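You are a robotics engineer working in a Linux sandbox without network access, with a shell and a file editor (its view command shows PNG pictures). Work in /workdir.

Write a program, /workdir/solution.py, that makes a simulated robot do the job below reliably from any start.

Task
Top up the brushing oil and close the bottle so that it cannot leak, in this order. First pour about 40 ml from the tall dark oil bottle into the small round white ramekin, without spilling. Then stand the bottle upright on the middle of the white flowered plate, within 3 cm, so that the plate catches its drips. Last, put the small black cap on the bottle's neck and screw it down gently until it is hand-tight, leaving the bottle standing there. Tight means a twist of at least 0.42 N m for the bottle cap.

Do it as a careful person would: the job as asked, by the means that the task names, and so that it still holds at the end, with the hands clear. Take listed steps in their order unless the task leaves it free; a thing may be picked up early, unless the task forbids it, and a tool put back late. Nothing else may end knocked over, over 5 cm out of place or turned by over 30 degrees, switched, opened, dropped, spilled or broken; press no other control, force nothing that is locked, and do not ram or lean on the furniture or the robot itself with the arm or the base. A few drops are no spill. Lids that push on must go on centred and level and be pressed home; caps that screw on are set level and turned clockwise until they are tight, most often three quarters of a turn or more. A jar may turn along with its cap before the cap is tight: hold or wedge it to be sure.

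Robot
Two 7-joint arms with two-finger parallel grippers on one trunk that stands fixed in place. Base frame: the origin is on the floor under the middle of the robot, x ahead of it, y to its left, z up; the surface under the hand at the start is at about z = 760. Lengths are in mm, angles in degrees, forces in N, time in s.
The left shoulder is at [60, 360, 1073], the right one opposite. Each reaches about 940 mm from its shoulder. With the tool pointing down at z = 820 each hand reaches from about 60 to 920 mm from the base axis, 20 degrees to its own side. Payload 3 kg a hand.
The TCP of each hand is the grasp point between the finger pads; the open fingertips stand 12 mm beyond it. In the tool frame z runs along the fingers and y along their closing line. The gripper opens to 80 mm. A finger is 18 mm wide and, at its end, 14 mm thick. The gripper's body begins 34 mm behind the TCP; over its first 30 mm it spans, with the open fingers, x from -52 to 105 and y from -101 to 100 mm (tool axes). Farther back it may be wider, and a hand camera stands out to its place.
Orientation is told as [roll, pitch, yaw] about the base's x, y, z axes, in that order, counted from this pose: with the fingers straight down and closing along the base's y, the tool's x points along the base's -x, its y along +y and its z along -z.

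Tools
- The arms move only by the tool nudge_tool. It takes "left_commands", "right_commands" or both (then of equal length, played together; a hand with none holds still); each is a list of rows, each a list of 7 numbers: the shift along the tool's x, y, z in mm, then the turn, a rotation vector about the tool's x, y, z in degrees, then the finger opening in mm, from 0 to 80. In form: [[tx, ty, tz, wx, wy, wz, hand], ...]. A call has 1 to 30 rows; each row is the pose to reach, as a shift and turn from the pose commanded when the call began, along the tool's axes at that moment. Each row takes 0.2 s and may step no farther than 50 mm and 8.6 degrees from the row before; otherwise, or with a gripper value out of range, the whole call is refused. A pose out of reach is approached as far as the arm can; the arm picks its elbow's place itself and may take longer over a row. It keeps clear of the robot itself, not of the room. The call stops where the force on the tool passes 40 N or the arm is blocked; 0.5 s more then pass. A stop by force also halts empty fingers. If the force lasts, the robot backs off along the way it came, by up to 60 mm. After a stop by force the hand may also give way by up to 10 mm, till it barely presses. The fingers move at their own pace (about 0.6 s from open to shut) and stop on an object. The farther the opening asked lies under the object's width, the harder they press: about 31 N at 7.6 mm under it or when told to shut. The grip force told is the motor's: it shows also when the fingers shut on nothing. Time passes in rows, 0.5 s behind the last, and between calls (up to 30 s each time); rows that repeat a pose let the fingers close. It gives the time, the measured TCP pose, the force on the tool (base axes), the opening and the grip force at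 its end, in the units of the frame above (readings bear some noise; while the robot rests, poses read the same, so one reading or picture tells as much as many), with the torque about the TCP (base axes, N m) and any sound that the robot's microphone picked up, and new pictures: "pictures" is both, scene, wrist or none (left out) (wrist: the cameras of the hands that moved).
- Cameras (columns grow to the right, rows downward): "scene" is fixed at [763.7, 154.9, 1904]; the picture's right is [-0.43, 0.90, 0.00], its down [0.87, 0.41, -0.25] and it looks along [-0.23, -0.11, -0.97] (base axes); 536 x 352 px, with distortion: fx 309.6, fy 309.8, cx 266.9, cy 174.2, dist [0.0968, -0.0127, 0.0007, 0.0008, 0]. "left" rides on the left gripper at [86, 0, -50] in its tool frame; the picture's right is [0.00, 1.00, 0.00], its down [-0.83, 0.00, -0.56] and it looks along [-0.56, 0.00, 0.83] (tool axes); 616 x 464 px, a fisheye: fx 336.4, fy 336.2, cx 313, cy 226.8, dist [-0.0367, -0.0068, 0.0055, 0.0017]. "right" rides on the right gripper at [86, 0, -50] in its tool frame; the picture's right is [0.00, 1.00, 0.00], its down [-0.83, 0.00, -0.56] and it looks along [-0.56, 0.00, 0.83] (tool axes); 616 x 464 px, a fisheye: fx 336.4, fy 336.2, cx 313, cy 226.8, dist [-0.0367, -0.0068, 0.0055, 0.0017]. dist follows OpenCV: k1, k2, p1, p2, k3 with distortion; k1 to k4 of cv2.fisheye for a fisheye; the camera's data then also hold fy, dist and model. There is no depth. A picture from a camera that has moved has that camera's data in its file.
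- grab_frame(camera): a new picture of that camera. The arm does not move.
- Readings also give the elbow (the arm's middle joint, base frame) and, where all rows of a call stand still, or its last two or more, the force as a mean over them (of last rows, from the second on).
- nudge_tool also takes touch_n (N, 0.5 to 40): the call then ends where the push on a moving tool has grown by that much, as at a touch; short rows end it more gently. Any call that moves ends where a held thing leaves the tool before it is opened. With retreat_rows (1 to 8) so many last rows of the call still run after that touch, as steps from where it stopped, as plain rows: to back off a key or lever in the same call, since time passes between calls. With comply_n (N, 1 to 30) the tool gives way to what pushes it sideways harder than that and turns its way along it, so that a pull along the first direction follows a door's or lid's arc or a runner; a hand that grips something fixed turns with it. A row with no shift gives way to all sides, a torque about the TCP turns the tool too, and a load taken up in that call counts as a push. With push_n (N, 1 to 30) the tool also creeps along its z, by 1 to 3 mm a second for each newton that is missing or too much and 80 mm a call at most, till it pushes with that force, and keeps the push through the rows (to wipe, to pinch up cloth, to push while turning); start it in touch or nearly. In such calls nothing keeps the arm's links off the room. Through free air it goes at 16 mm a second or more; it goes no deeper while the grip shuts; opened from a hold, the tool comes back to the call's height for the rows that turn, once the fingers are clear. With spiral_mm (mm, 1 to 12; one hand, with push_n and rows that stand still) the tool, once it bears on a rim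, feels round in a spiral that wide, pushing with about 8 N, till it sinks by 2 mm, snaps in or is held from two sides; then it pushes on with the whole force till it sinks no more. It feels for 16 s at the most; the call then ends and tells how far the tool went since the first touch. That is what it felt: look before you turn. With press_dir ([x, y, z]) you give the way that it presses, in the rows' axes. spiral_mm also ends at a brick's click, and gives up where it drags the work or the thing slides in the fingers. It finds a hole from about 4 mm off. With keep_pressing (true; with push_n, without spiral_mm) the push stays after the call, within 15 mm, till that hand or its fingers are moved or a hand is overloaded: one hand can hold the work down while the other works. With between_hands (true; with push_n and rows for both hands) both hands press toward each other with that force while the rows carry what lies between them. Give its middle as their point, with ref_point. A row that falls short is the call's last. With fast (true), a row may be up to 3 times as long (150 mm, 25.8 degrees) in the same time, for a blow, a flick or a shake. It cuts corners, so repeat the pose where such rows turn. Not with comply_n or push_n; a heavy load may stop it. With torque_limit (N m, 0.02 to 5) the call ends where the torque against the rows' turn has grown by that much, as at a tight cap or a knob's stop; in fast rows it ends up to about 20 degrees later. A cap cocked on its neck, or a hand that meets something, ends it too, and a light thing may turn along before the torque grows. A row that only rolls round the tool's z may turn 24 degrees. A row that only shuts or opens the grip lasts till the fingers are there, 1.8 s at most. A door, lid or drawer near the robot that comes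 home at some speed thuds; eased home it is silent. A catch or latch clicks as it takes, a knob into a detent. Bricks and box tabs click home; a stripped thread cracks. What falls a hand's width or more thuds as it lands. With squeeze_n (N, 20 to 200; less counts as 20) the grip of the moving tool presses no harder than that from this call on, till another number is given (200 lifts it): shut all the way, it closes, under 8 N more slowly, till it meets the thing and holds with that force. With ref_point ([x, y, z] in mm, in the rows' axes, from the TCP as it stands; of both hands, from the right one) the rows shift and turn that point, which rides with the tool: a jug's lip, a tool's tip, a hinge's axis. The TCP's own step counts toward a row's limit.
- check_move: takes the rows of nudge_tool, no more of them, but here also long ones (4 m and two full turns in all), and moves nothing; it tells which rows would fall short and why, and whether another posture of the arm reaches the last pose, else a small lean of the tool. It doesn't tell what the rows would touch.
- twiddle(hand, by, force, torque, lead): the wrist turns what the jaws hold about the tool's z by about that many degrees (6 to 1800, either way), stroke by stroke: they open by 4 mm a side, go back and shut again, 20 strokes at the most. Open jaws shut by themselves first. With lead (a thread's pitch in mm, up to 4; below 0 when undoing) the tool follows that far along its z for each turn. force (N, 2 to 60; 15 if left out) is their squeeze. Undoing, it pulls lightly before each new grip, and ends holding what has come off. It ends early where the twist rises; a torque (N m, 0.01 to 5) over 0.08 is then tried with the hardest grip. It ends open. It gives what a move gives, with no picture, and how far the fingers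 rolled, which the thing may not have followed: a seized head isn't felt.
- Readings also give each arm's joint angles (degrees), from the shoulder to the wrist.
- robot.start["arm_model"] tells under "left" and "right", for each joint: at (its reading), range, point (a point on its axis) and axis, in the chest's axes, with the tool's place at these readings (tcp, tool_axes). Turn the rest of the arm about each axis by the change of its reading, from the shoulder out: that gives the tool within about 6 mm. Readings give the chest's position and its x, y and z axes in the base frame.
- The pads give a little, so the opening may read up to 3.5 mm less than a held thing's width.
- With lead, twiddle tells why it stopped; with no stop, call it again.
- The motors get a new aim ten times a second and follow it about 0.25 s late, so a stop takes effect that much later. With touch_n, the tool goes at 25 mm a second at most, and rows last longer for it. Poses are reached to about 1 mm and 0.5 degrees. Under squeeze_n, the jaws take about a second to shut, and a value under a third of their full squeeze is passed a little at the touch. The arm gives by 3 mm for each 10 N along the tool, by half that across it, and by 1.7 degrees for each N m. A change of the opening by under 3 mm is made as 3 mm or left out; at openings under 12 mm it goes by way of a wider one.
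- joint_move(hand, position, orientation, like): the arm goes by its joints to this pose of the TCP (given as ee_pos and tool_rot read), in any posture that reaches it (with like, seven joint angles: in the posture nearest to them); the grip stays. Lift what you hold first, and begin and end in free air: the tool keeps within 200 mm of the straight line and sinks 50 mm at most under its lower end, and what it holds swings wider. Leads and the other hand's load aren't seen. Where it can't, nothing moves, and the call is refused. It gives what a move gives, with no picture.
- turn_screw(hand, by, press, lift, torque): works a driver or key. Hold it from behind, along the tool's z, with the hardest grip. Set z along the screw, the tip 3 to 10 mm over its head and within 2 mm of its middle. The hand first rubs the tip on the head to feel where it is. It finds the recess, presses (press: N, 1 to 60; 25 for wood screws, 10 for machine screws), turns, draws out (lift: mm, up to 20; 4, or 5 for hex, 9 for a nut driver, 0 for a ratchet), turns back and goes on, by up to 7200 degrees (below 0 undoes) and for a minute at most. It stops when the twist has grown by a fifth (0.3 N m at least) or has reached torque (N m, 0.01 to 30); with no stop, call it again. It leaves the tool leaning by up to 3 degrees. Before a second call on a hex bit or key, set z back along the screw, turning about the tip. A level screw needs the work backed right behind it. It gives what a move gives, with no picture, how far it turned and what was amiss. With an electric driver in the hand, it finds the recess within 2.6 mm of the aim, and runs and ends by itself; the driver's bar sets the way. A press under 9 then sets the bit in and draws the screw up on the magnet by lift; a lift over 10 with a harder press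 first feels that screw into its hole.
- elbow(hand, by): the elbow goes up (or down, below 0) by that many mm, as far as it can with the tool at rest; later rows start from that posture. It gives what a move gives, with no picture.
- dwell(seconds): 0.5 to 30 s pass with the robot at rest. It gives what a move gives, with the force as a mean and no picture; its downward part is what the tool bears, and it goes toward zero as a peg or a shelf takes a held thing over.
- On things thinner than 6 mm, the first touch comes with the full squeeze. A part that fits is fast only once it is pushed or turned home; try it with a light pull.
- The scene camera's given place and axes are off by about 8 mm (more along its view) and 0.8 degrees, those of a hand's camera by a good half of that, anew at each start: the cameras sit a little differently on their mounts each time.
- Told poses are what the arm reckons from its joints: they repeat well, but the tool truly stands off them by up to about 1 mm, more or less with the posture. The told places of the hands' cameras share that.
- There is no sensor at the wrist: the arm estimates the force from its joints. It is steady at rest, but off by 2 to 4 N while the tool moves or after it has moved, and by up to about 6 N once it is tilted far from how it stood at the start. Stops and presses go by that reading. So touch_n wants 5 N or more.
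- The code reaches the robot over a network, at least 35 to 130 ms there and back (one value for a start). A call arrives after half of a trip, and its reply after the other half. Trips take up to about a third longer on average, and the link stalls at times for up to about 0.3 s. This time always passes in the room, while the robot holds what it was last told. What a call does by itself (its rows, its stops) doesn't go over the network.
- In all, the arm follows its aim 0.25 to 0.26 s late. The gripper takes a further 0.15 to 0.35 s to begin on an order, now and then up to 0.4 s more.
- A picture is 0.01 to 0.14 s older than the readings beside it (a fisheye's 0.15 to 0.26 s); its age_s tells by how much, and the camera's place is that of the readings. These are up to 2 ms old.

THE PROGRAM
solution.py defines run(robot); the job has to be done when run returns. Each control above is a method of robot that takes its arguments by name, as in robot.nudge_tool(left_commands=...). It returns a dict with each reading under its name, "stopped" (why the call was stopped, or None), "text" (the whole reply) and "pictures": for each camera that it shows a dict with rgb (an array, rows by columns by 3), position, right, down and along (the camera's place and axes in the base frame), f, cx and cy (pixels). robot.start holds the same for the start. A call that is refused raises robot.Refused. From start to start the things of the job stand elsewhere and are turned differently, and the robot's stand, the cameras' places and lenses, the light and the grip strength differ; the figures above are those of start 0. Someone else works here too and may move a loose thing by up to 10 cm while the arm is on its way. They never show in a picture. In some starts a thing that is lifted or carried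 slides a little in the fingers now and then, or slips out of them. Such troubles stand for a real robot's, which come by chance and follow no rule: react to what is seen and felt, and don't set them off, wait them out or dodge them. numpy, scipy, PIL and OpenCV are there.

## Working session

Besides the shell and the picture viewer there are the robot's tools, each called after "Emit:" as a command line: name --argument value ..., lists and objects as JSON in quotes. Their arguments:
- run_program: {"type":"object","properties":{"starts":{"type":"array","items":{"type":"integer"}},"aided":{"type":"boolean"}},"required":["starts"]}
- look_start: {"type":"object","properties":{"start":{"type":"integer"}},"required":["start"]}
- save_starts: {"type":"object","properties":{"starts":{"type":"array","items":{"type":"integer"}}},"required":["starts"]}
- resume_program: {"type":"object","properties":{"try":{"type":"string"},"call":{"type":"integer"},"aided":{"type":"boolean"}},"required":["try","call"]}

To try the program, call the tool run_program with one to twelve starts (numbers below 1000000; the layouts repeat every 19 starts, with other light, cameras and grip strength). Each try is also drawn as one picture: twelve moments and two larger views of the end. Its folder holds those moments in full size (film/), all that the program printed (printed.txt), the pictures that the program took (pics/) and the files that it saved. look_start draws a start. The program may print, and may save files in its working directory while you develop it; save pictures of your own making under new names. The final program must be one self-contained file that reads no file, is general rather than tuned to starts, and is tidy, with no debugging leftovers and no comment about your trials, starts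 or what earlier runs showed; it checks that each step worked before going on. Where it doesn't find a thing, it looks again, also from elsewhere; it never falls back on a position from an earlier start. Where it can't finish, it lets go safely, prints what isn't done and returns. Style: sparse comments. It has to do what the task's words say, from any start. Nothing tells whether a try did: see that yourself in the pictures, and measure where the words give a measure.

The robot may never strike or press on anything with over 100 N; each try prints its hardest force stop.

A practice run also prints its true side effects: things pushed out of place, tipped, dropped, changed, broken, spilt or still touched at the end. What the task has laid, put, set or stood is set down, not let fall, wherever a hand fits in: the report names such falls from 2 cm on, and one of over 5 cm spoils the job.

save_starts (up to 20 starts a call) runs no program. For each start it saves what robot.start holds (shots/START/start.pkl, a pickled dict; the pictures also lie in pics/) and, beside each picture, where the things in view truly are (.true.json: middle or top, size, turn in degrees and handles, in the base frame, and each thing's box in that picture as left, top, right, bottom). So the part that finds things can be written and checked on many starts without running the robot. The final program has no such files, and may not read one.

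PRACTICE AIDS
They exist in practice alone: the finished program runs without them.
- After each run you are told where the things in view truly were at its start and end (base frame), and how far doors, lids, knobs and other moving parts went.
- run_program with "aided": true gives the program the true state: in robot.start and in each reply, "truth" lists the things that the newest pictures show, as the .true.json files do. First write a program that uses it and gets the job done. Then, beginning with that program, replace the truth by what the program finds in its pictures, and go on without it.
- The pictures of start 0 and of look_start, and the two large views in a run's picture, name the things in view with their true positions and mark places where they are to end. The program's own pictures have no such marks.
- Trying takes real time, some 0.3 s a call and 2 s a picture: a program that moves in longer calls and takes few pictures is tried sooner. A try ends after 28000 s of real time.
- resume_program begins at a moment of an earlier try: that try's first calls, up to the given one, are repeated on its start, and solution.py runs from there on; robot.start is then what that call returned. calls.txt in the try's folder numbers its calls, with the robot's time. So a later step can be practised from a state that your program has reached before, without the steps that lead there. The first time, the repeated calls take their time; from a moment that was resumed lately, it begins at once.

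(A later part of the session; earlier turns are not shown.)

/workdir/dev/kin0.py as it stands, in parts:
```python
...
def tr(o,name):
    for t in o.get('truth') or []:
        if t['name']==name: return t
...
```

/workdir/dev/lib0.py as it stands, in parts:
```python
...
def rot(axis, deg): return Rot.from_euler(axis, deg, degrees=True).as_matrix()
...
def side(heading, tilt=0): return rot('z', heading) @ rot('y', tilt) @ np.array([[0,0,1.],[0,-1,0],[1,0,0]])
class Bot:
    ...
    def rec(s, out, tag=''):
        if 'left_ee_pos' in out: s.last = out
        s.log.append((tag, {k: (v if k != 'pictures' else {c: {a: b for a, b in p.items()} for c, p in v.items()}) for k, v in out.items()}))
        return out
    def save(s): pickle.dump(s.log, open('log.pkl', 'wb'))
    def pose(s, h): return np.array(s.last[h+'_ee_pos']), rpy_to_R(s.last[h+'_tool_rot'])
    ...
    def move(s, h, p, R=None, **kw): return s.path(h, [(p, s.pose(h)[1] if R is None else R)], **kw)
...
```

View /workdir/tmp/m.png

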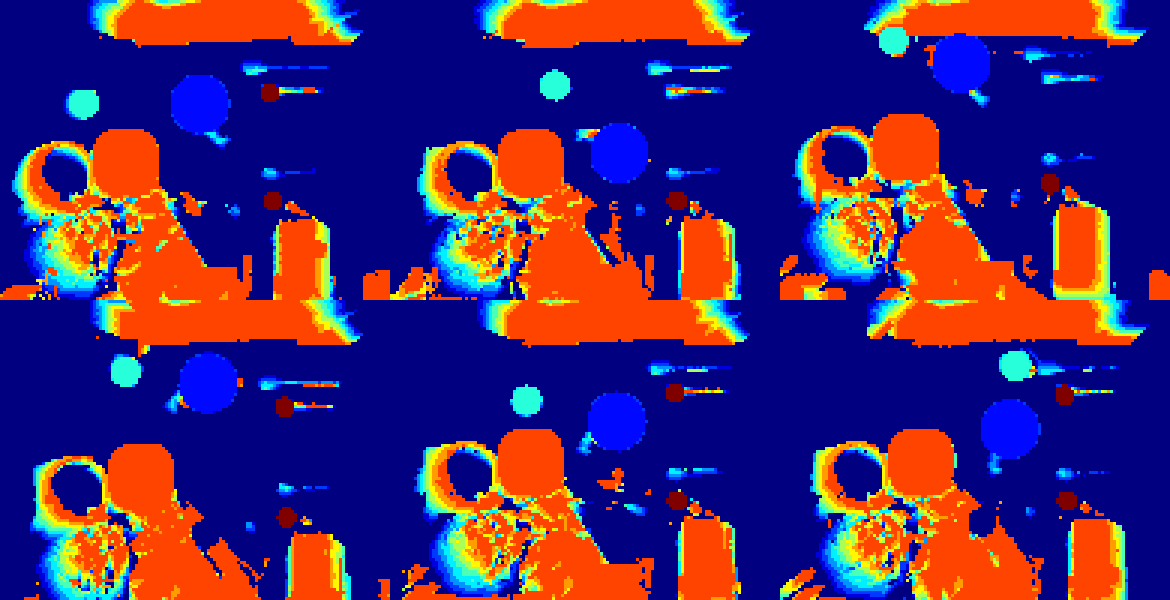

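```bash
cd /workdir && cat > dev/e9.py <<'EOF'
def run(robot):
    b = Bot(robot); b.rec(robot.start)
    R=side(68); c=np.array([744.5,185,760.])-R[:,2]*2
    for H in [150,175,200]:
        b.move('right',c+[0,0,H],R,grip=80,v=15)
        b.move('right',c+[0,0,H],R,grip=0,hold=5,pictures='wrist')
        b.move('right',c+[0,0,H+60],R,v=10)
        out=[]
        for t in [20,35,50,62,62,0]:
            Rt=rot('z',68+t*0.6)@rot('y',t)@side(0)
            o=b.move('right',c+[-150,-120,H+130],Rt,v=25,w=5,hold=4,pictures='both')
            u=tr(o,'olive oil bottle'); out.append((t,u and u['tilt'],u and (Rt.T@(np.array(u['centre'])-o['right_ee_pos'])).round().tolist()))
        print(H,out)
        if out[-1][1]>6: break
        b.move('right',c+[0,0,H+30],R,v=25); b.move('right',c+[0,0,H-1],R,v=3,touch_n=8); b.move('right',*b.pose('right'),grip=80,hold=4)
    b.save()
EOF
cat dev/lib0.py dev/kin0.py dev/e9.py > solution.py
```

```text
(no output)
```

Emit:
resume_program --try "004_start0" --call 3 --aided true

```text
start 0: the program ran to its end; ended at 90 s after 36 calls; force stops 1, the hardest at 44 N; side effects: oil bottle is still touched; picture: runs/011_start0/film.png
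truly, at the start (base frame, mm): olive oil bottle middle [745.0, 185.0, 913.0], turned -22.0 degrees; oil dish middle [384.0, -246.0, 783.0], turned 65.0 degrees; plate top [385.0, 54.0, 765.0], turned -171.0 degrees
truly, at the end (base frame, mm): olive oil bottle middle [723.0, 174.0, 915.0], turned -21.0 degrees; oil dish middle [384.0, -246.0, 783.0], turned 65.0 degrees; plate top [385.0, 54.0, 765.0], turned -171.0 degrees; pepper mill middle [820.0, 340.0, 850.0], turned -90.0 degrees; bottle cap middle [850.0, 230.0, 769.0], turned -90.0 degrees; flour spoon middle [725.0, 410.0, 769.0], turned -87.0 degrees; salt shaker middle [840.0, 410.0, 804.0], turned -90.0 degrees; flour tub middle [831.0, -51.0, 786.0], turned -122.0 degrees; mozzarella piece middle [736.0, -114.0, 772.0], turned -100.0 degrees; mozzarella piece middle [656.0, -121.0, 790.0], turned -94.0 degrees; square bowl middle [689.0, -142.0, 804.0], turned -90.0 degrees; mozzarella piece middle [725.0, -141.0, 773.0], turned -91.0 degrees; mozzarella piece middle [752.0, -149.0, 783.0], turned -101.0 degrees; mozzarella piece middle [725.0, -150.0, 787.0], turned -172.0 degrees; mozzarella piece middle [668.0, -142.0, 777.0], turned -106.0 degrees; mozzarella piece middle [639.0, -150.0, 788.0], turned -105.0 degrees
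150 [(20, 20, [2.0, -1.0, 3.0]), (35, 35, [2.0, -0.0, 3.0]), (50, 50, [3.0, -0.0, 3.0]), (62, 62, [2.0, 0.0, 2.0]), (62, 62, [2.0, 0.0, 2.0]), (0, 0, [2.0, -0.0, 2.0])]
175 [(20, 20, [-24.0, -0.0, -4.0]), (35, 34, [-24.0, -1.0, -4.0]), (50, 48, [-24.0, -0.0, -4.0]), (62, 59, [-23.0, 0.0, -3.0]), (62, 59, [-23.0, -0.0, -3.0]), (0, 3, [-23.0, -0.0, -3.0])]
STOP  stopped in row 11 (right hand): the force on the tool changed by as much as was asked; the commanded pose now lies on the row's line, as far along as the tool got
STOP  stopped in row 7 (right hand): the held thing left the tool; the commanded pose is now the measured one
200 [(20, 6, [-106.0, -2.0, 29.0]), (35, 5, [-97.0, -1.0, 54.0]), (50, 10, [-87.0, -0.0, 70.0]), (62, 20, [-84.0, -1.0, 73.0]), (62, 20, [-84.0, -1.0, 73.0]), (0, 6, [-110.0, 4.0, 15.0])]
STOP  stopped in row 9 (right hand): the force on the tool passed its limit at 44 N (the readings are from after the stop); the commanded pose is now the measured one
STOP  stopped in row 3 (right hand): the force on the tool changed by as much as was asked; the commanded pose now lies on the row's line, as far along as the tool got
```

```bash
cd /workdir && ls && ls src dev runs && cat src/a_head.py src/b_view.py
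```

```text
dev
pics
runs
shots
solution.py
src
start0
tmp
dev:
e1.py
e2.py
e3.py
e4.py
e5.py
e6.py
e7.py
e8.py
e9.py
kin0.py
lib0.py
mont.py
off.py
t1.py
t2.py
t3.py
t4.py
t5.py
t6.py
t7.py
t8.py

runs:
002_start0
003_start0
004_start0
004_start15
004_start19
004_start4
005_start0
006_start0
007_start0
008_start0
009_start0
010_start20
010_start21
010_start22
010_start27
010_start34
010_start35
011_start0

src:
a_head.py
b_view.py
c_find.py
d_arm.py
"""Pour 40 ml of oil into the ramekin, stand the bottle on the plate and screw its cap on.

The right hand carries and holds the bottle. The left hand watches the pour and works the cap.
Lengths are in mm and angles in degrees, in the base frame unless a name says otherwise.
"""
import itertools
import warnings

import cv2
import numpy as np
from scipy import ndimage
from scipy.optimize import least_squares
from scipy.spatial.transform import Rotation

HANDS = ("left", "right")
UP = np.array([0.0, 0.0, 1.0])
TABLE = 760.0
AREA = ((100.0, 1100.0), (-750.0, 550.0))


class Unfinished(Exception):
    pass


# ---------------------------------------------------------------- geometry

def turn(axis, degrees):
    return Rotation.from_euler(axis, degrees, degrees=True).as_matrix()


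def from_rotvec(degrees):
    return Rotation.from_rotvec(np.asarray(degrees, float), degrees=True).as_matrix()


def to_rotvec(R):
    return Rotation.from_matrix(R).as_rotvec(degrees=True)


def norm(v):
    return np.linalg.norm(v, axis=-1)


def unit(v):
    return v / np.maximum(norm(v), 1e-9)[..., None]


def bearing(v):
    return float(np.degrees(np.arctan2(v[1], v[0])))


def toward(degrees):
    return turn("z", degrees)[:, 0]


def wrap(degrees, period=360.0):
    return (degrees + period / 2) % period - period / 2


def at_height(p, z):
    return np.array([p[0], p[1], z], float)


def downward(yaw=0.0, pitch=0.0):
    return turn("z", yaw) @ turn("y", pitch) @ np.diag([-1.0, 1.0, -1.0])


def sideways(heading):
    """Fingers level and pointing along the heading, camera on top."""
    return turn("z", heading) @ np.array([[0.0, 0.0, 1.0], [0.0, -1.0, 0.0], [1.0, 0.0, 0.0]])


def tool_pose(readings, hand):
    R = Rotation.from_euler("xyz", readings[f"{hand}_tool_rot"], degrees=True).as_matrix() @ downward()
    return np.array(readings[f"{hand}_ee_pos"], float), R


def ring(centre, radius, angles):
    a = np.radians(angles)
    return np.asarray(centre, float) + radius * np.stack([np.cos(a), np.sin(a), 0 * a], -1)


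def grid(step, z, area=AREA):
    x, y = np.meshgrid(np.arange(*area[0], step), np.arange(*area[1], step), indexing="ij")
    return np.stack([x, y, np.full_like(x, z)], -1)


def around(p, reach):
    return (p[0] - reach, p[0] + reach), (p[1] - reach, p[1] + reach)


# ---------------------------------------------------------------- cameras

class View:
    """A picture with its camera; mount is that camera's shared correction (turn, shift)."""

    def __init__(self, name, picture, mount, readings):
        self.name, self.mount = name, mount
        self.tool = tool_pose(readings, name) if name in HANDS else None
        self.opening = readings.get(f"{name}_gripper_width")
        self.rgb = np.asarray(picture["rgb"]).astype(np.float32)
        self.told_place = np.array(picture["position"], float)
        self.told_axes = Rotation.from_matrix(
            np.array([picture[k] for k in ("right", "down", "along")], float).T).as_matrix()
        self.focal = np.array([picture["f"], picture.get("fy", picture["f"])], float)
        self.middle = np.array([picture["cx"], picture["cy"]], float)
        self.fisheye = picture.get("model") == "fisheye"
        self.dist = np.zeros(5)
        self.dist[:len(picture.get("dist", []))] = picture.get("dist", [])
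        self.clear = self._clear_mask(self.opening)

    def frame(self):
        return self.told_place + self.told_axes @ self.mount[3:], self.told_axes @ from_rotvec(self.mount[:3])

    @property
    def place(self):
        return self.frame()[0]

    def _pixels(self, local):
        x, y, z = np.moveaxis(local, -1, 0)
        k = self.dist
        if self.fisheye:
            r = np.maximum(np.hypot(x, y), 1e-9)
            t = np.arctan2(r, z)
            t2 = t * t
            scale = t * (1 + t2 * (k[0] + t2 * (k[1] + t2 * (k[2] + t2 * k[3])))) / r
            u, v = x * scale, y * scale
        else:
            z = np.maximum(z, 0.6 * np.hypot(x, y) + 1e-9)
            x, y = x / z, y / z
            r2 = x * x + y * y
            scale = 1 + r2 * (k[0] + r2 * (k[1] + r2 * k[4]))
            u = x * scale + 2 * k[2] * x * y + k[3] * (r2 + 2 * x * x)
            v = y * scale + k[2] * (r2 + 2 * y * y) + 2 * k[3] * x * y
        return np.stack([u, v], -1) * self.focal + self.middle

    def project(self, points):
        place, axes = self.frame()
        return self._pixels((np.asarray(points, float) - place) @ axes)

    def local_rays(self, pixels):
        flat = ((np.asarray(pixels, float) - self.middle) / self.focal).reshape(-1, 1, 2)
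        if self.fisheye:
            xy = cv2.fisheye.undistortPoints(flat, np.eye(3), self.dist[:4])
        else:
            xy = cv2.undistortPoints(flat, np.eye(3), self.dist)
        return unit(np.c_[xy[:, 0], np.ones(len(xy))])

    def _clear_mask(self, opening):
        """Pixels that show the room, not the lens's dark corners or the camera's own hand."""
        rows, cols = self.rgb.shape[:2]
        mask = np.zeros((rows, cols), np.uint8)
        mask[3:-3, 3:-3] = 1
        if self.name in HANDS:
            v, u = np.mgrid[:rows, :cols]
            mask[np.hypot(u - self.middle[0], v - self.middle[1]) > self.focal[0]] = 0
            blocks = [((-12, 12), (side * (opening / 2 - 7), side * (opening / 2 + 19)), (-12, 17)) for side in (-1, 1)]
            blocks += [((-13, 15), (side * (opening / 2 - 3), side * (opening / 2 + 31)), (-40, -8)) for side in (-1, 1)]
            blocks += [((-20, 20), (y, y + 20), (-60, -29)) for y in range(-110, 110, 20)]
            for block in blocks:
                corners = (np.array(list(itertools.product(*block))) - LENS) @ LENS_AXES
                cv2.fillConvexPoly(mask, cv2.convexHull(self._pixels(corners).astype(np.int32)), 0)
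        return mask.astype(np.float32)

    def sample(self, image, pixels):
        """Values of an image at pixels of any shape, and whether each lies in clear view."""
        shape = pixels.shape[:-1]
        count = int(np.prod(shape))
        where = np.zeros((count // 1024 + 1, 1024, 2), np.float32)
        where.reshape(-1, 2)[:count] = np.clip(pixels.reshape(-1, 2), -50, 5000)
        values, clear = (cv2.remap(i, where, None, cv2.INTER_LINEAR) for i in (image, self.clear))
        values = values.reshape(-1, *image.shape[2:])[:count].reshape(*shape, *image.shape[2:])
        return values, clear.ravel()[:count].reshape(shape) > 0.99

    def look_up(self, image, points):
        return self.sample(image, self.project(points))


LENS = np.array([86.0, 0.0, -50.0])
LENS_AXES = np.array([[0.0, 1.0, 0.0], [-0.827, 0.0, -0.562], [-0.562, 0.0, 0.827]]).T
LENS_TILT = 34.2
PAD_CORNER = (8.8, 9.4, -5.6)


def peak(values):
    """Index of the largest value, refined between its neighbours."""
    i = int(np.clip(np.argmax(values), 1, len(values) - 2))
    a, b, c = values[i - 1:i + 2]
    return i + float(np.clip(0.5 * (a - c) / min(a - 2 * b + c, -1e-9), -1, 1))


def pad_corners(view):
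    """Rays to the outer rear corners of the black pads and their known places, in camera axes."""
    p, R = view.tool
    light = np.log(view.rgb.mean(2) + 8)
    step, rays, places = 0.25, [], []
    offsets = np.arange(-24, 24, step)
    dz, dy = np.meshgrid(offsets, offsets, indexing="ij")

    def mean_over(image, ys, zs):
        box = ((dy > ys[0]) & (dy < ys[1]) & (dz > zs[0]) & (dz < zs[1])).astype(np.float32)
        return cv2.filter2D(image, -1, box / box.sum())

    for side in (-1, 1):
        def place(y, z):
            local = np.broadcast_arrays(PAD_CORNER[0], side * (view.opening / 2 + PAD_CORNER[1] + y), PAD_CORNER[2] + z)
            return p + np.stack(local, -1) @ R.T

        flat = view.look_up(light, place(dy, dz))[0]
        pad = mean_over(flat, (-6, -0.5), (1, 12))
        rough = np.sqrt(np.maximum(mean_over(flat * flat, (-6, -0.5), (1, 12)) - pad * pad, 0))
        beside, behind = mean_over(flat, (0.5, 3.5), (1, 12)) - pad, mean_over(flat, (-3, 2), (-3, -0.5)) - pad
        score = np.minimum(beside, behind) + 0.3 * (beside + behind) - 2 * rough - 9 * (np.hypot(dy, dz) > 17)
        i, j = np.unravel_index(np.argmax(score), score.shape)
        if score[i, j] < 0.15:
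            return None
        y, z, fine = offsets[j], offsets[i], np.arange(-2.5, 2.5, 0.1)
        for _ in range(2):
            across = view.look_up(view.rgb, place(y + fine[:, None], z + np.arange(2, 10)))[0].mean((1, 2))
            y += fine[0] + 0.1 * peak(ndimage.gaussian_filter1d(across, 3, order=1))
            along = view.look_up(view.rgb, place(y + np.arange(-3.5, -0.9, 0.5), z + fine[:, None]))[0].mean((1, 2))
            z += fine[0] + 0.1 * peak(-ndimage.gaussian_filter1d(along, 3, order=1))
        rays.append(view.local_rays(view.project(place(y, z)))[0])
        places.append((place(0, 0) - view.told_place) @ view.told_axes)
    return np.array(rays), np.array(places)


def agreed_corners(views):
    """The pad corners on which most pictures of one hand agree."""
    found = np.array([c for c in map(pad_corners, views) if c is not None])
    if len(found) < 2:
        return None
    rays = []
    for seen in found[:, 0].transpose(1, 0, 2):
        agree = norm(seen[:, None] - seen) < 0.006
        best = agree[np.argmax(agree.sum(1))]
        if best.sum() < 2:
            return None
        rays.append(seen[best].mean(0))
    return np.array(rays), found[:, 1].mean(0)


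def fit_mounts(mounts, corners, fits=()):
    """Corrects the hand cameras, so that they agree with the pads and with each other on things seen."""
    spread = np.tile([0.35] * 3 + [3.0] * 3, 2)

    def residuals(x):
        out = [x[:12] / spread]
        for hand, mount in zip(HANDS, x[:12].reshape(2, 6)):
            mounts[hand][:] = mount
            rays, places = corners[hand]
            out.append((unit(places - mount[3:]) @ from_rotvec(mount[:3]) - rays).ravel() / 0.0007)
        for fit, shift in zip(fits, x[12:].reshape(-1, 2)):
            miss = fit.misses(fit.p + at_height(shift, 0), fit.R)
            out.append(0.6 * np.sign(miss) * np.sqrt(np.log1p((miss / 1.5) ** 2)))
        return np.concatenate(out)

    residuals(least_squares(residuals, np.r_[mounts["left"], mounts["right"], np.zeros(2 * len(fits))]).x)
```

```bash
cd /workdir && cat src/c_find.py src/d_arm.py
```

```text
# ---------------------------------------------------------------- finding things

def darkness(view):
    """High for black things, also where they shine; low for wood and for other colours."""
    red, green, blue = view.rgb.transpose(2, 0, 1)
    return -np.log(np.max([red - 0.5 * blue, blue - 0.6 * red, green - 0.6 * blue], axis=0) + 15)


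def paleness(view):
    return np.log(view.rgb[..., 2] + 60)


class Solid:
    """A stack of rounded squares, each given as (height, half width, corner radius)."""

    def __init__(self, sections, shade):
        sections = np.array(sections, float)
        rows = [[sections[0, 0], 1, 1]]
        for a, b in zip(sections, sections[1:]):
            rows.extend(np.linspace(a, b, int(np.ceil(norm(b - a) / 5)), endpoint=False))
        z, half, corner = np.array(rows + [sections[-1], [sections[-1, 0], 1, 1]]).T[..., None]
        flat = np.linspace(-1, 1, 10)[1:-1] if (half > corner).any() else []
        quarter = [((1, 0, 0), (1, y, 0)) for y in flat] + [(toward(a), (1, 1, 0)) for a in np.arange(3, 90, 6)]
        u, side = np.concatenate([np.array(quarter) @ turn("z", a).T for a in range(0, 360, 90)]).transpose(1, 0, 2)
        self.mesh = (half - corner)[..., None] * side + corner[..., None] * u + z[..., None] * UP
        rise = unit(np.diff(self.mesh, axis=0))
        rise = np.concatenate([rise[:1], rise[1:] + rise[:-1], rise[-1:]])
        self.normals = unit(np.cross(np.cross(UP, u), rise))
        self.shade = shade

    def outline(self, view, p, R):
        """Points of the outer outline in the solid's axes, with their pixels and outward ways."""
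        facing = (self.normals * unit((view.place - p) @ R - self.mesh)).sum(-1, keepdims=True)
        table = np.concatenate([self.mesh, self.normals, facing], -1)
        found = []
        for a, b in ((table, np.roll(table, 1, 1)), (table[1:], table[:-1])):
            cross = a[..., 6] * b[..., 6] < 0
            a, b = a[cross], b[cross]
            mix = a + (b - a) * (a[:, 6:] / (a[:, 6:] - b[:, 6:]))
            for middle, edge in ((a, b), (b, a)):
                on_end = norm(middle[:, :2]) < 2
                mix[on_end, :3] = edge[on_end, :3]
            found.append(mix)
        found = np.concatenate(found)
        pixels = view.project(found[:, :3] @ R.T + p)
        outward = unit(view.project((found[:, :3] + 0.2 * found[:, 3:6]) @ R.T + p) - pixels)
        filled = np.zeros(view.clear.shape, np.float32)
        rings = np.clip(view.project(self.mesh @ R.T + p), -3000, 3000).round().astype(np.int32)
        for i in range(len(rings) - 1):
            cv2.fillConvexPoly(filled, cv2.convexHull(rings[i:i + 2].reshape(-1, 2)), 1)
        inside, clear = view.sample(filled, pixels + 2.5 * outward)
        keep = np.flatnonzero(clear & (inside < 0.5))
        keep = keep[np.unique(np.round(pixels[keep] / 1.5), axis=0, return_index=True)[1]]
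        return found[keep, :3], pixels[keep], outward[keep]


BOTTLE = Solid([(0, 25, 9), (1.5, 28, 12), (5, 29, 12), (210, 29, 12), (220, 28.4, 13), (230, 26.2, 16), (238, 22.5, 18),
                (245, 17.8, 17), (251, 15, 15), (259, 13.8, 13.8), (286, 13.3, 13.3), (288, 15.1, 15.1),
                (291.5, 15.1, 15.1), (293, 13.4, 13.4), (304.5, 13.4, 13.4), (305.7, 12.3, 12.3)], darkness)
CAP = Solid([(0, 16.3, 16.3), (0.3, 16.6, 16.6), (17, 16.6, 16.6), (18, 15.8, 15.8)], darkness)
RIM = Solid([(42.5, 43.5, 43.5), (43.6, 44.8, 44.8), (44.9, 44.8, 44.8), (46, 43.5, 43.5)], paleness)
PLATE = Solid([(15, 93.5, 93.5), (16, 95, 95), (17, 95, 95), (18, 93.5, 93.5)], paleness)
BOTTLE_HEIGHT, CAP_HEIGHT, RIM_HEIGHT, PLATE_FLOOR = 306.0, 18.0, 46.0, 5.0


class Fit:
    """Moves a solid, through place(x), until its outline lies on the edges in the views."""

    def __init__(self, solid, views, place, x, spread, reaches=(9, 5, 3, 3)):
        shades = [cv2.GaussianBlur(solid.shade(v), (0, 0), 0.7) for v in views]
        first = self.x = np.array(x, float)
        for reach in reaches:
            self.edges = [(v, *self._edges(solid, v, shade, place(self.x), reach)) for v, shade in zip(views, shades)]
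            self.strong = np.concatenate([edges[4] for edges in self.edges])
            if self.strong.sum() < 10:
                self.support, self.count = 0.0, 0
                break
            self.x = least_squares(lambda x: np.r_[self.misses(*place(x)), (x - first) / spread], self.x,
                                   loss="cauchy", f_scale=reach / 4, x_scale=spread, max_nfev=8).x
            self.count = int((abs(self.misses(*place(self.x))) < 0.6 * reach).sum())
            self.support = self.count / len(self.strong)
        self.p, self.R = place(self.x)

    def misses(self, p, R):
        return np.concatenate([((view.project(points @ R.T + p) - target) * outward).sum(1)
                               for view, points, target, outward, _ in self.edges])[self.strong]

    @staticmethod
    def _edges(solid, view, shade, pose, reach):
        points, pixels, outward = solid.outline(view, *pose)
        steps = np.arange(-reach - 1, reach + 1.1, 0.25)
        values, clear = view.sample(shade, pixels[:, None] + steps[:, None] * outward[:, None])
        fall = (values[:, :-8] - values[:, 8:]) * clear[:, :-8] * clear[:, 8:]
        steps = steps[4:-4]
        best = np.argmax(fall * (1 - 0.3 * (steps / reach) ** 4), axis=1)
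        strong = fall[np.arange(len(best)), best] > 0.09
        return points, pixels + steps[best, None] * outward, outward, strong


def standing(z):
    return lambda x: (at_height(x, z), turn("z", x[2] if len(x) > 2 else 0))


def best_spots(score, points, count, apart):
    score, spots = score.copy(), []
    for _ in range(count):
        i = np.unravel_index(np.argmax(score), score.shape)
        spots.append((points[i], float(score[i])))
        score[norm(points - points[i]) < apart] = -9
    return spots


def disc_spots(views, shade, height, inner, outer, area, count=3):
    """Where a round patch stands out from all that surrounds it."""
    step = 2.5
    points = grid(step, TABLE + height, [(low - outer, high + outer) for low, high in area])
    ways = ring((0, 0, 0), -1 / step, np.arange(0, 360, 22.5))[:, :2]
    total, weight = np.zeros((2, len(ways), *points.shape[:2]), np.float32)
    for view in views:
        values, clear = view.look_up(cv2.GaussianBlur(shade(view), (0, 0), 0.8), points)
        for k, way in enumerate(ways):
            a, b = (tuple(np.round(way * r).astype(int)) for r in (inner, outer))
            seen = np.roll(clear, a, (0, 1)) & np.roll(clear, b, (0, 1))
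            total[k] += seen * np.clip(np.roll(values, a, (0, 1)) - np.roll(values, b, (0, 1)), -0.5, 0.6)
            weight[k] += seen
    contrast = np.sort(total / (weight + 0.25 * len(views)), axis=0)
    inside = (slice(int(outer / step), -int(outer / step)),) * 2
    return best_spots((contrast.mean(0) + contrast[2])[inside] / 2, points[inside], count, outer)


def find_round(solid, views, spots, least):
    fits = [(Fit(solid, views, standing(TABLE), p[:2], [30, 30]), score) for p, score in spots if score > 0.12]
    fits = [(fit.support * score, fit) for fit, score in fits if fit.support > least and fit.count >= 25]
    return max(fits, key=lambda f: f[0])[1] if fits else None


def find_plate(views, area=AREA):
    return find_round(PLATE, views, disc_spots(views, paleness, 17, 89, 102, area), 0.5)


def find_ramekin(views, area=AREA):
    return find_round(RIM, views, disc_spots(views, paleness, 45, 41.5, 51, area), 0.55)


def find_cap(views, area=AREA):
    return find_round(CAP, views, disc_spots(views, darkness, 9, 11, 27, area, 5), 0.7)


def column_spots(views, rungs, area, count):
    """Where something dark stands upright; rungs are (height, distance that lies beside it)."""
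    points = grid(8.0, TABLE, area)
    total, weight = np.zeros((2, *points.shape[:2]), np.float32)
    for view in views:
        shade = cv2.GaussianBlur(darkness(view), (0, 0), 1.5)
        across = unit(np.cross(UP, points - view.place))
        for height, beside in rungs:
            values, clear = view.look_up(shade, np.stack([points + height * UP + k * beside * across for k in (0, -1, 1)]))
            seen = clear.all(0)
            total += seen * np.clip(values[0] - values[1:].max(0), -0.3, 0.7)
            weight += seen
    return best_spots(total / (weight + 0.3 * len(rungs) * len(views)), points, count, 50)


def fit_bottle(views, p, yaws=(0, 22, 45, 67)):
    fits = [Fit(BOTTLE, views, standing(p[2]), [p[0], p[1], yaw], [30, 30, 60], (12, 6, 3, 2)) for yaw in yaws]
    return max(fits, key=lambda fit: fit.support)


def find_bottle(views, area=AREA):
    rungs = [(h, 48) for h in (25, 80, 135, 200)] + [(h, 25) for h in (268, 280, 292)]
    for p, score in column_spots(views, rungs, area, 2):
        fit = fit_bottle(views, p)
        if score > 0.2 and fit.support > 0.5 and fit.count > 60:
            return fit
    return None


# ---------------------------------------------------------------- arms and free space

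HAND_BALLS = np.array([(0, 0, z, 47) for z in (-245, -200, -155, -115)]
                      + [(0, y, -66, 35) for y in (-72, -36, 0, 36, 72)]
                      + [(-28, 0, -68, 28), (55, 0, -80, 22), (98, 0, -67, 34)], float)
FINGER_BALLS = np.array([(0, side * y, z, 15) for side in (-1, 1) for y, z in ((46, 0), (56, -24))], float)


class Arm:
    """Kinematics for many postures at once. Like the robot, solve() takes the least joint motion."""

    def __init__(self, start, hand):
        model = start["arm_model"][hand]
        chest, axes = np.array(start["chest position"]), np.array(start["chest axes"])
        self.at = np.array(model["at"])
        self.low, self.high = np.array(model["range"]).T
        self.points = np.array(model["point"]) @ axes + chest
        self.axes = unit(np.array(model["axis"]) @ axes)
        self.tcp = np.array(model["tcp"]) @ axes + chest
        self.R = Rotation.from_matrix((np.array(model["tool_axes"]) @ axes).T).as_matrix()
        self.skew = np.cross(np.eye(3), self.axes[:, None])
        self.shoulder = self.points[0]

    def forward(self, q):
        angles = np.radians(np.atleast_2d(q) - self.at)[..., None, None]
        R, t = np.tile(np.eye(3), (len(angles), 1, 1)), 0.0
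        points, axes = np.empty((2, len(angles), 7, 3))
        for i, K in enumerate(self.skew):
            points[:, i], axes[:, i] = R @ self.points[i] + t, R @ self.axes[i]
            R = R @ (np.eye(3) + np.sin(angles[:, i]) * K + (1 - np.cos(angles[:, i])) * (K @ K))
            t = points[:, i] - R @ self.points[i]
        return R @ self.tcp + t, R @ self.R, points, axes

    def solve(self, q, p, R, steps=3):
        q = np.atleast_2d(q).astype(float)
        for step in range(steps + 1):
            now_p, now_R, points, axes = self.forward(q)
            error = np.c_[p - now_p, 300 * Rotation.from_matrix(R @ now_R.transpose(0, 2, 1)).as_rotvec()]
            if step == steps:
                return q, norm(error)
            J = np.concatenate([np.cross(axes, now_p[:, None] - points), 300 * axes], 2)
            move = (J @ np.linalg.solve(J.transpose(0, 2, 1) @ J + 100 * np.eye(6), error[..., None]))[..., 0]
            move *= 0.4 / np.maximum(abs(move).max(1, keepdims=True), 0.4)
            q = np.clip(q + np.degrees(move), self.low, self.high)

    def postures(self, p, R, tries=250):
        """Distinct ways to reach a pose, shoulder forward and elbow not hanging low."""
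        low, high = self.low.copy(), self.high.copy()
        low[:3], high[:3] = (-60, -30, -80), (90, 80, 80)
        q, error = self.solve(np.random.default_rng(0).uniform(low, high, (tries, 7)), p, R, 35)
        q = q[(error < 1) & (abs(q[:, 0]) < 115) & (abs(q[:, 2]) < 115)]
        return q[np.unique(np.round(q / 12), axis=0, return_index=True)[1]]

    def margin(self, q):
        """Degrees left before a joint's end or a straight elbow."""
        return np.minimum(np.minimum(q - self.low, self.high - q).min(-1), q[..., 3] - 30)

    def balls(self, q, carried=FINGER_BALLS):
        """Balls (x, y, z, radius) that cover the arm, the hand and what it carries."""
        p, R, points, axes = self.forward(q)
        elbow, wrist = points[:, 3], points[:, 4]
        fore = axes[:, 4] * np.sign((axes[:, 4] * (wrist - elbow)).sum(1, keepdims=True))
        links = [(points[:, 2] + k * (points[:, 1] - points[:, 2]), 68) for k in (0.2, 0.5)]
        links += [(elbow + k * axes[:, 3], 62) for k in (-50, 50)]
        links += [(wrist - back * fore + aside * axes[:, 5], radius) for back, aside, radius in
                  ((330, 0, 62), (260, 0, 62), (200, 20, 62), (140, 75, 45), (80, 85, 45), (0, 72, 62), (0, 0, 52))]
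        on_tool = np.r_[HAND_BALLS, carried]
        centres = np.concatenate([np.stack([c for c, _ in links], 1), p[:, None] + on_tool[:, :3] @ R.transpose(0, 2, 1)], 1)
        radii = np.r_[[r for _, r in links], on_tool[:, 3]]
        return np.dstack([centres, np.broadcast_to(radii, centres.shape[:2])])


def gap_between(balls, others):
    if not len(others):
        return np.full(len(balls), 999.0)
    return (norm(balls[:, :, None, :3] - others[:, :3]) - balls[:, :, None, 3] - others[:, 3]).min((1, 2))


class Clutter:
    """How high things stand on the table, carved out of what the views show as bare wood."""

    STEP, DISH_HEIGHT, MILL_HEIGHT = 10.0, 90.0, 185.0

    def __init__(self, views, bottle, plate, ramekin):
        self.cells = grid(self.STEP, TABLE)
        levels = np.arange(10, self.DISH_HEIGHT + 1, self.STEP)
        voxels = self.cells[:, :, None] + levels[:, None] * UP
        bare, seen = np.zeros((2, *voxels.shape[:3]))
        for view in views:
            red, green, blue = cv2.blur(view.rgb, (3, 3)).transpose(2, 0, 1)
            wood = (green < 0.72 * red) & (blue < 0.62 * red) & (red > 45)
            values, clear = view.look_up(cv2.erode(wood.astype(np.float32), np.ones((5, 5))), voxels)
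            bare += clear * values
            seen += clear
        self.heights = (((bare < 0.5 + 0.15 * seen) & (seen >= 2)) * levels).max(2)
        self.heights[self.near(bottle, 48)] = 0
        self.heights[self.near(plate, 98)] = 15
        self.heights[self.near(ramekin, 50)] = RIM_HEIGHT
        self.columns = [p for p, score in column_spots(views, [(h, 42) for h in (40, 80, 120, 150)], AREA, 4)
                        if score > 0.17 and norm(p - at_height(bottle, TABLE)) > 55]
        for p in self.columns:
            self.heights[self.near(p, 33)] = self.MILL_HEIGHT
        self.update()

    def near(self, p, radius):
        return norm(self.cells[..., :2] - np.asarray(p)[:2]) < radius

    def update(self):
        rise = 5.0
        free = np.arange(0, 330, rise) > self.heights[..., None]
        self.distance = ndimage.distance_transform_edt(free, sampling=(self.STEP, self.STEP, rise))
        self.spacing = np.array([self.STEP, self.STEP, rise])

    def gap(self, balls):
        index = (balls[..., :3] - self.cells[0, 0]) / self.spacing
        distance = ndimage.map_coordinates(self.distance, np.moveaxis(index, -1, 0), order=1, mode="nearest")
        return (distance - balls[..., 3]).min(-1)
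```

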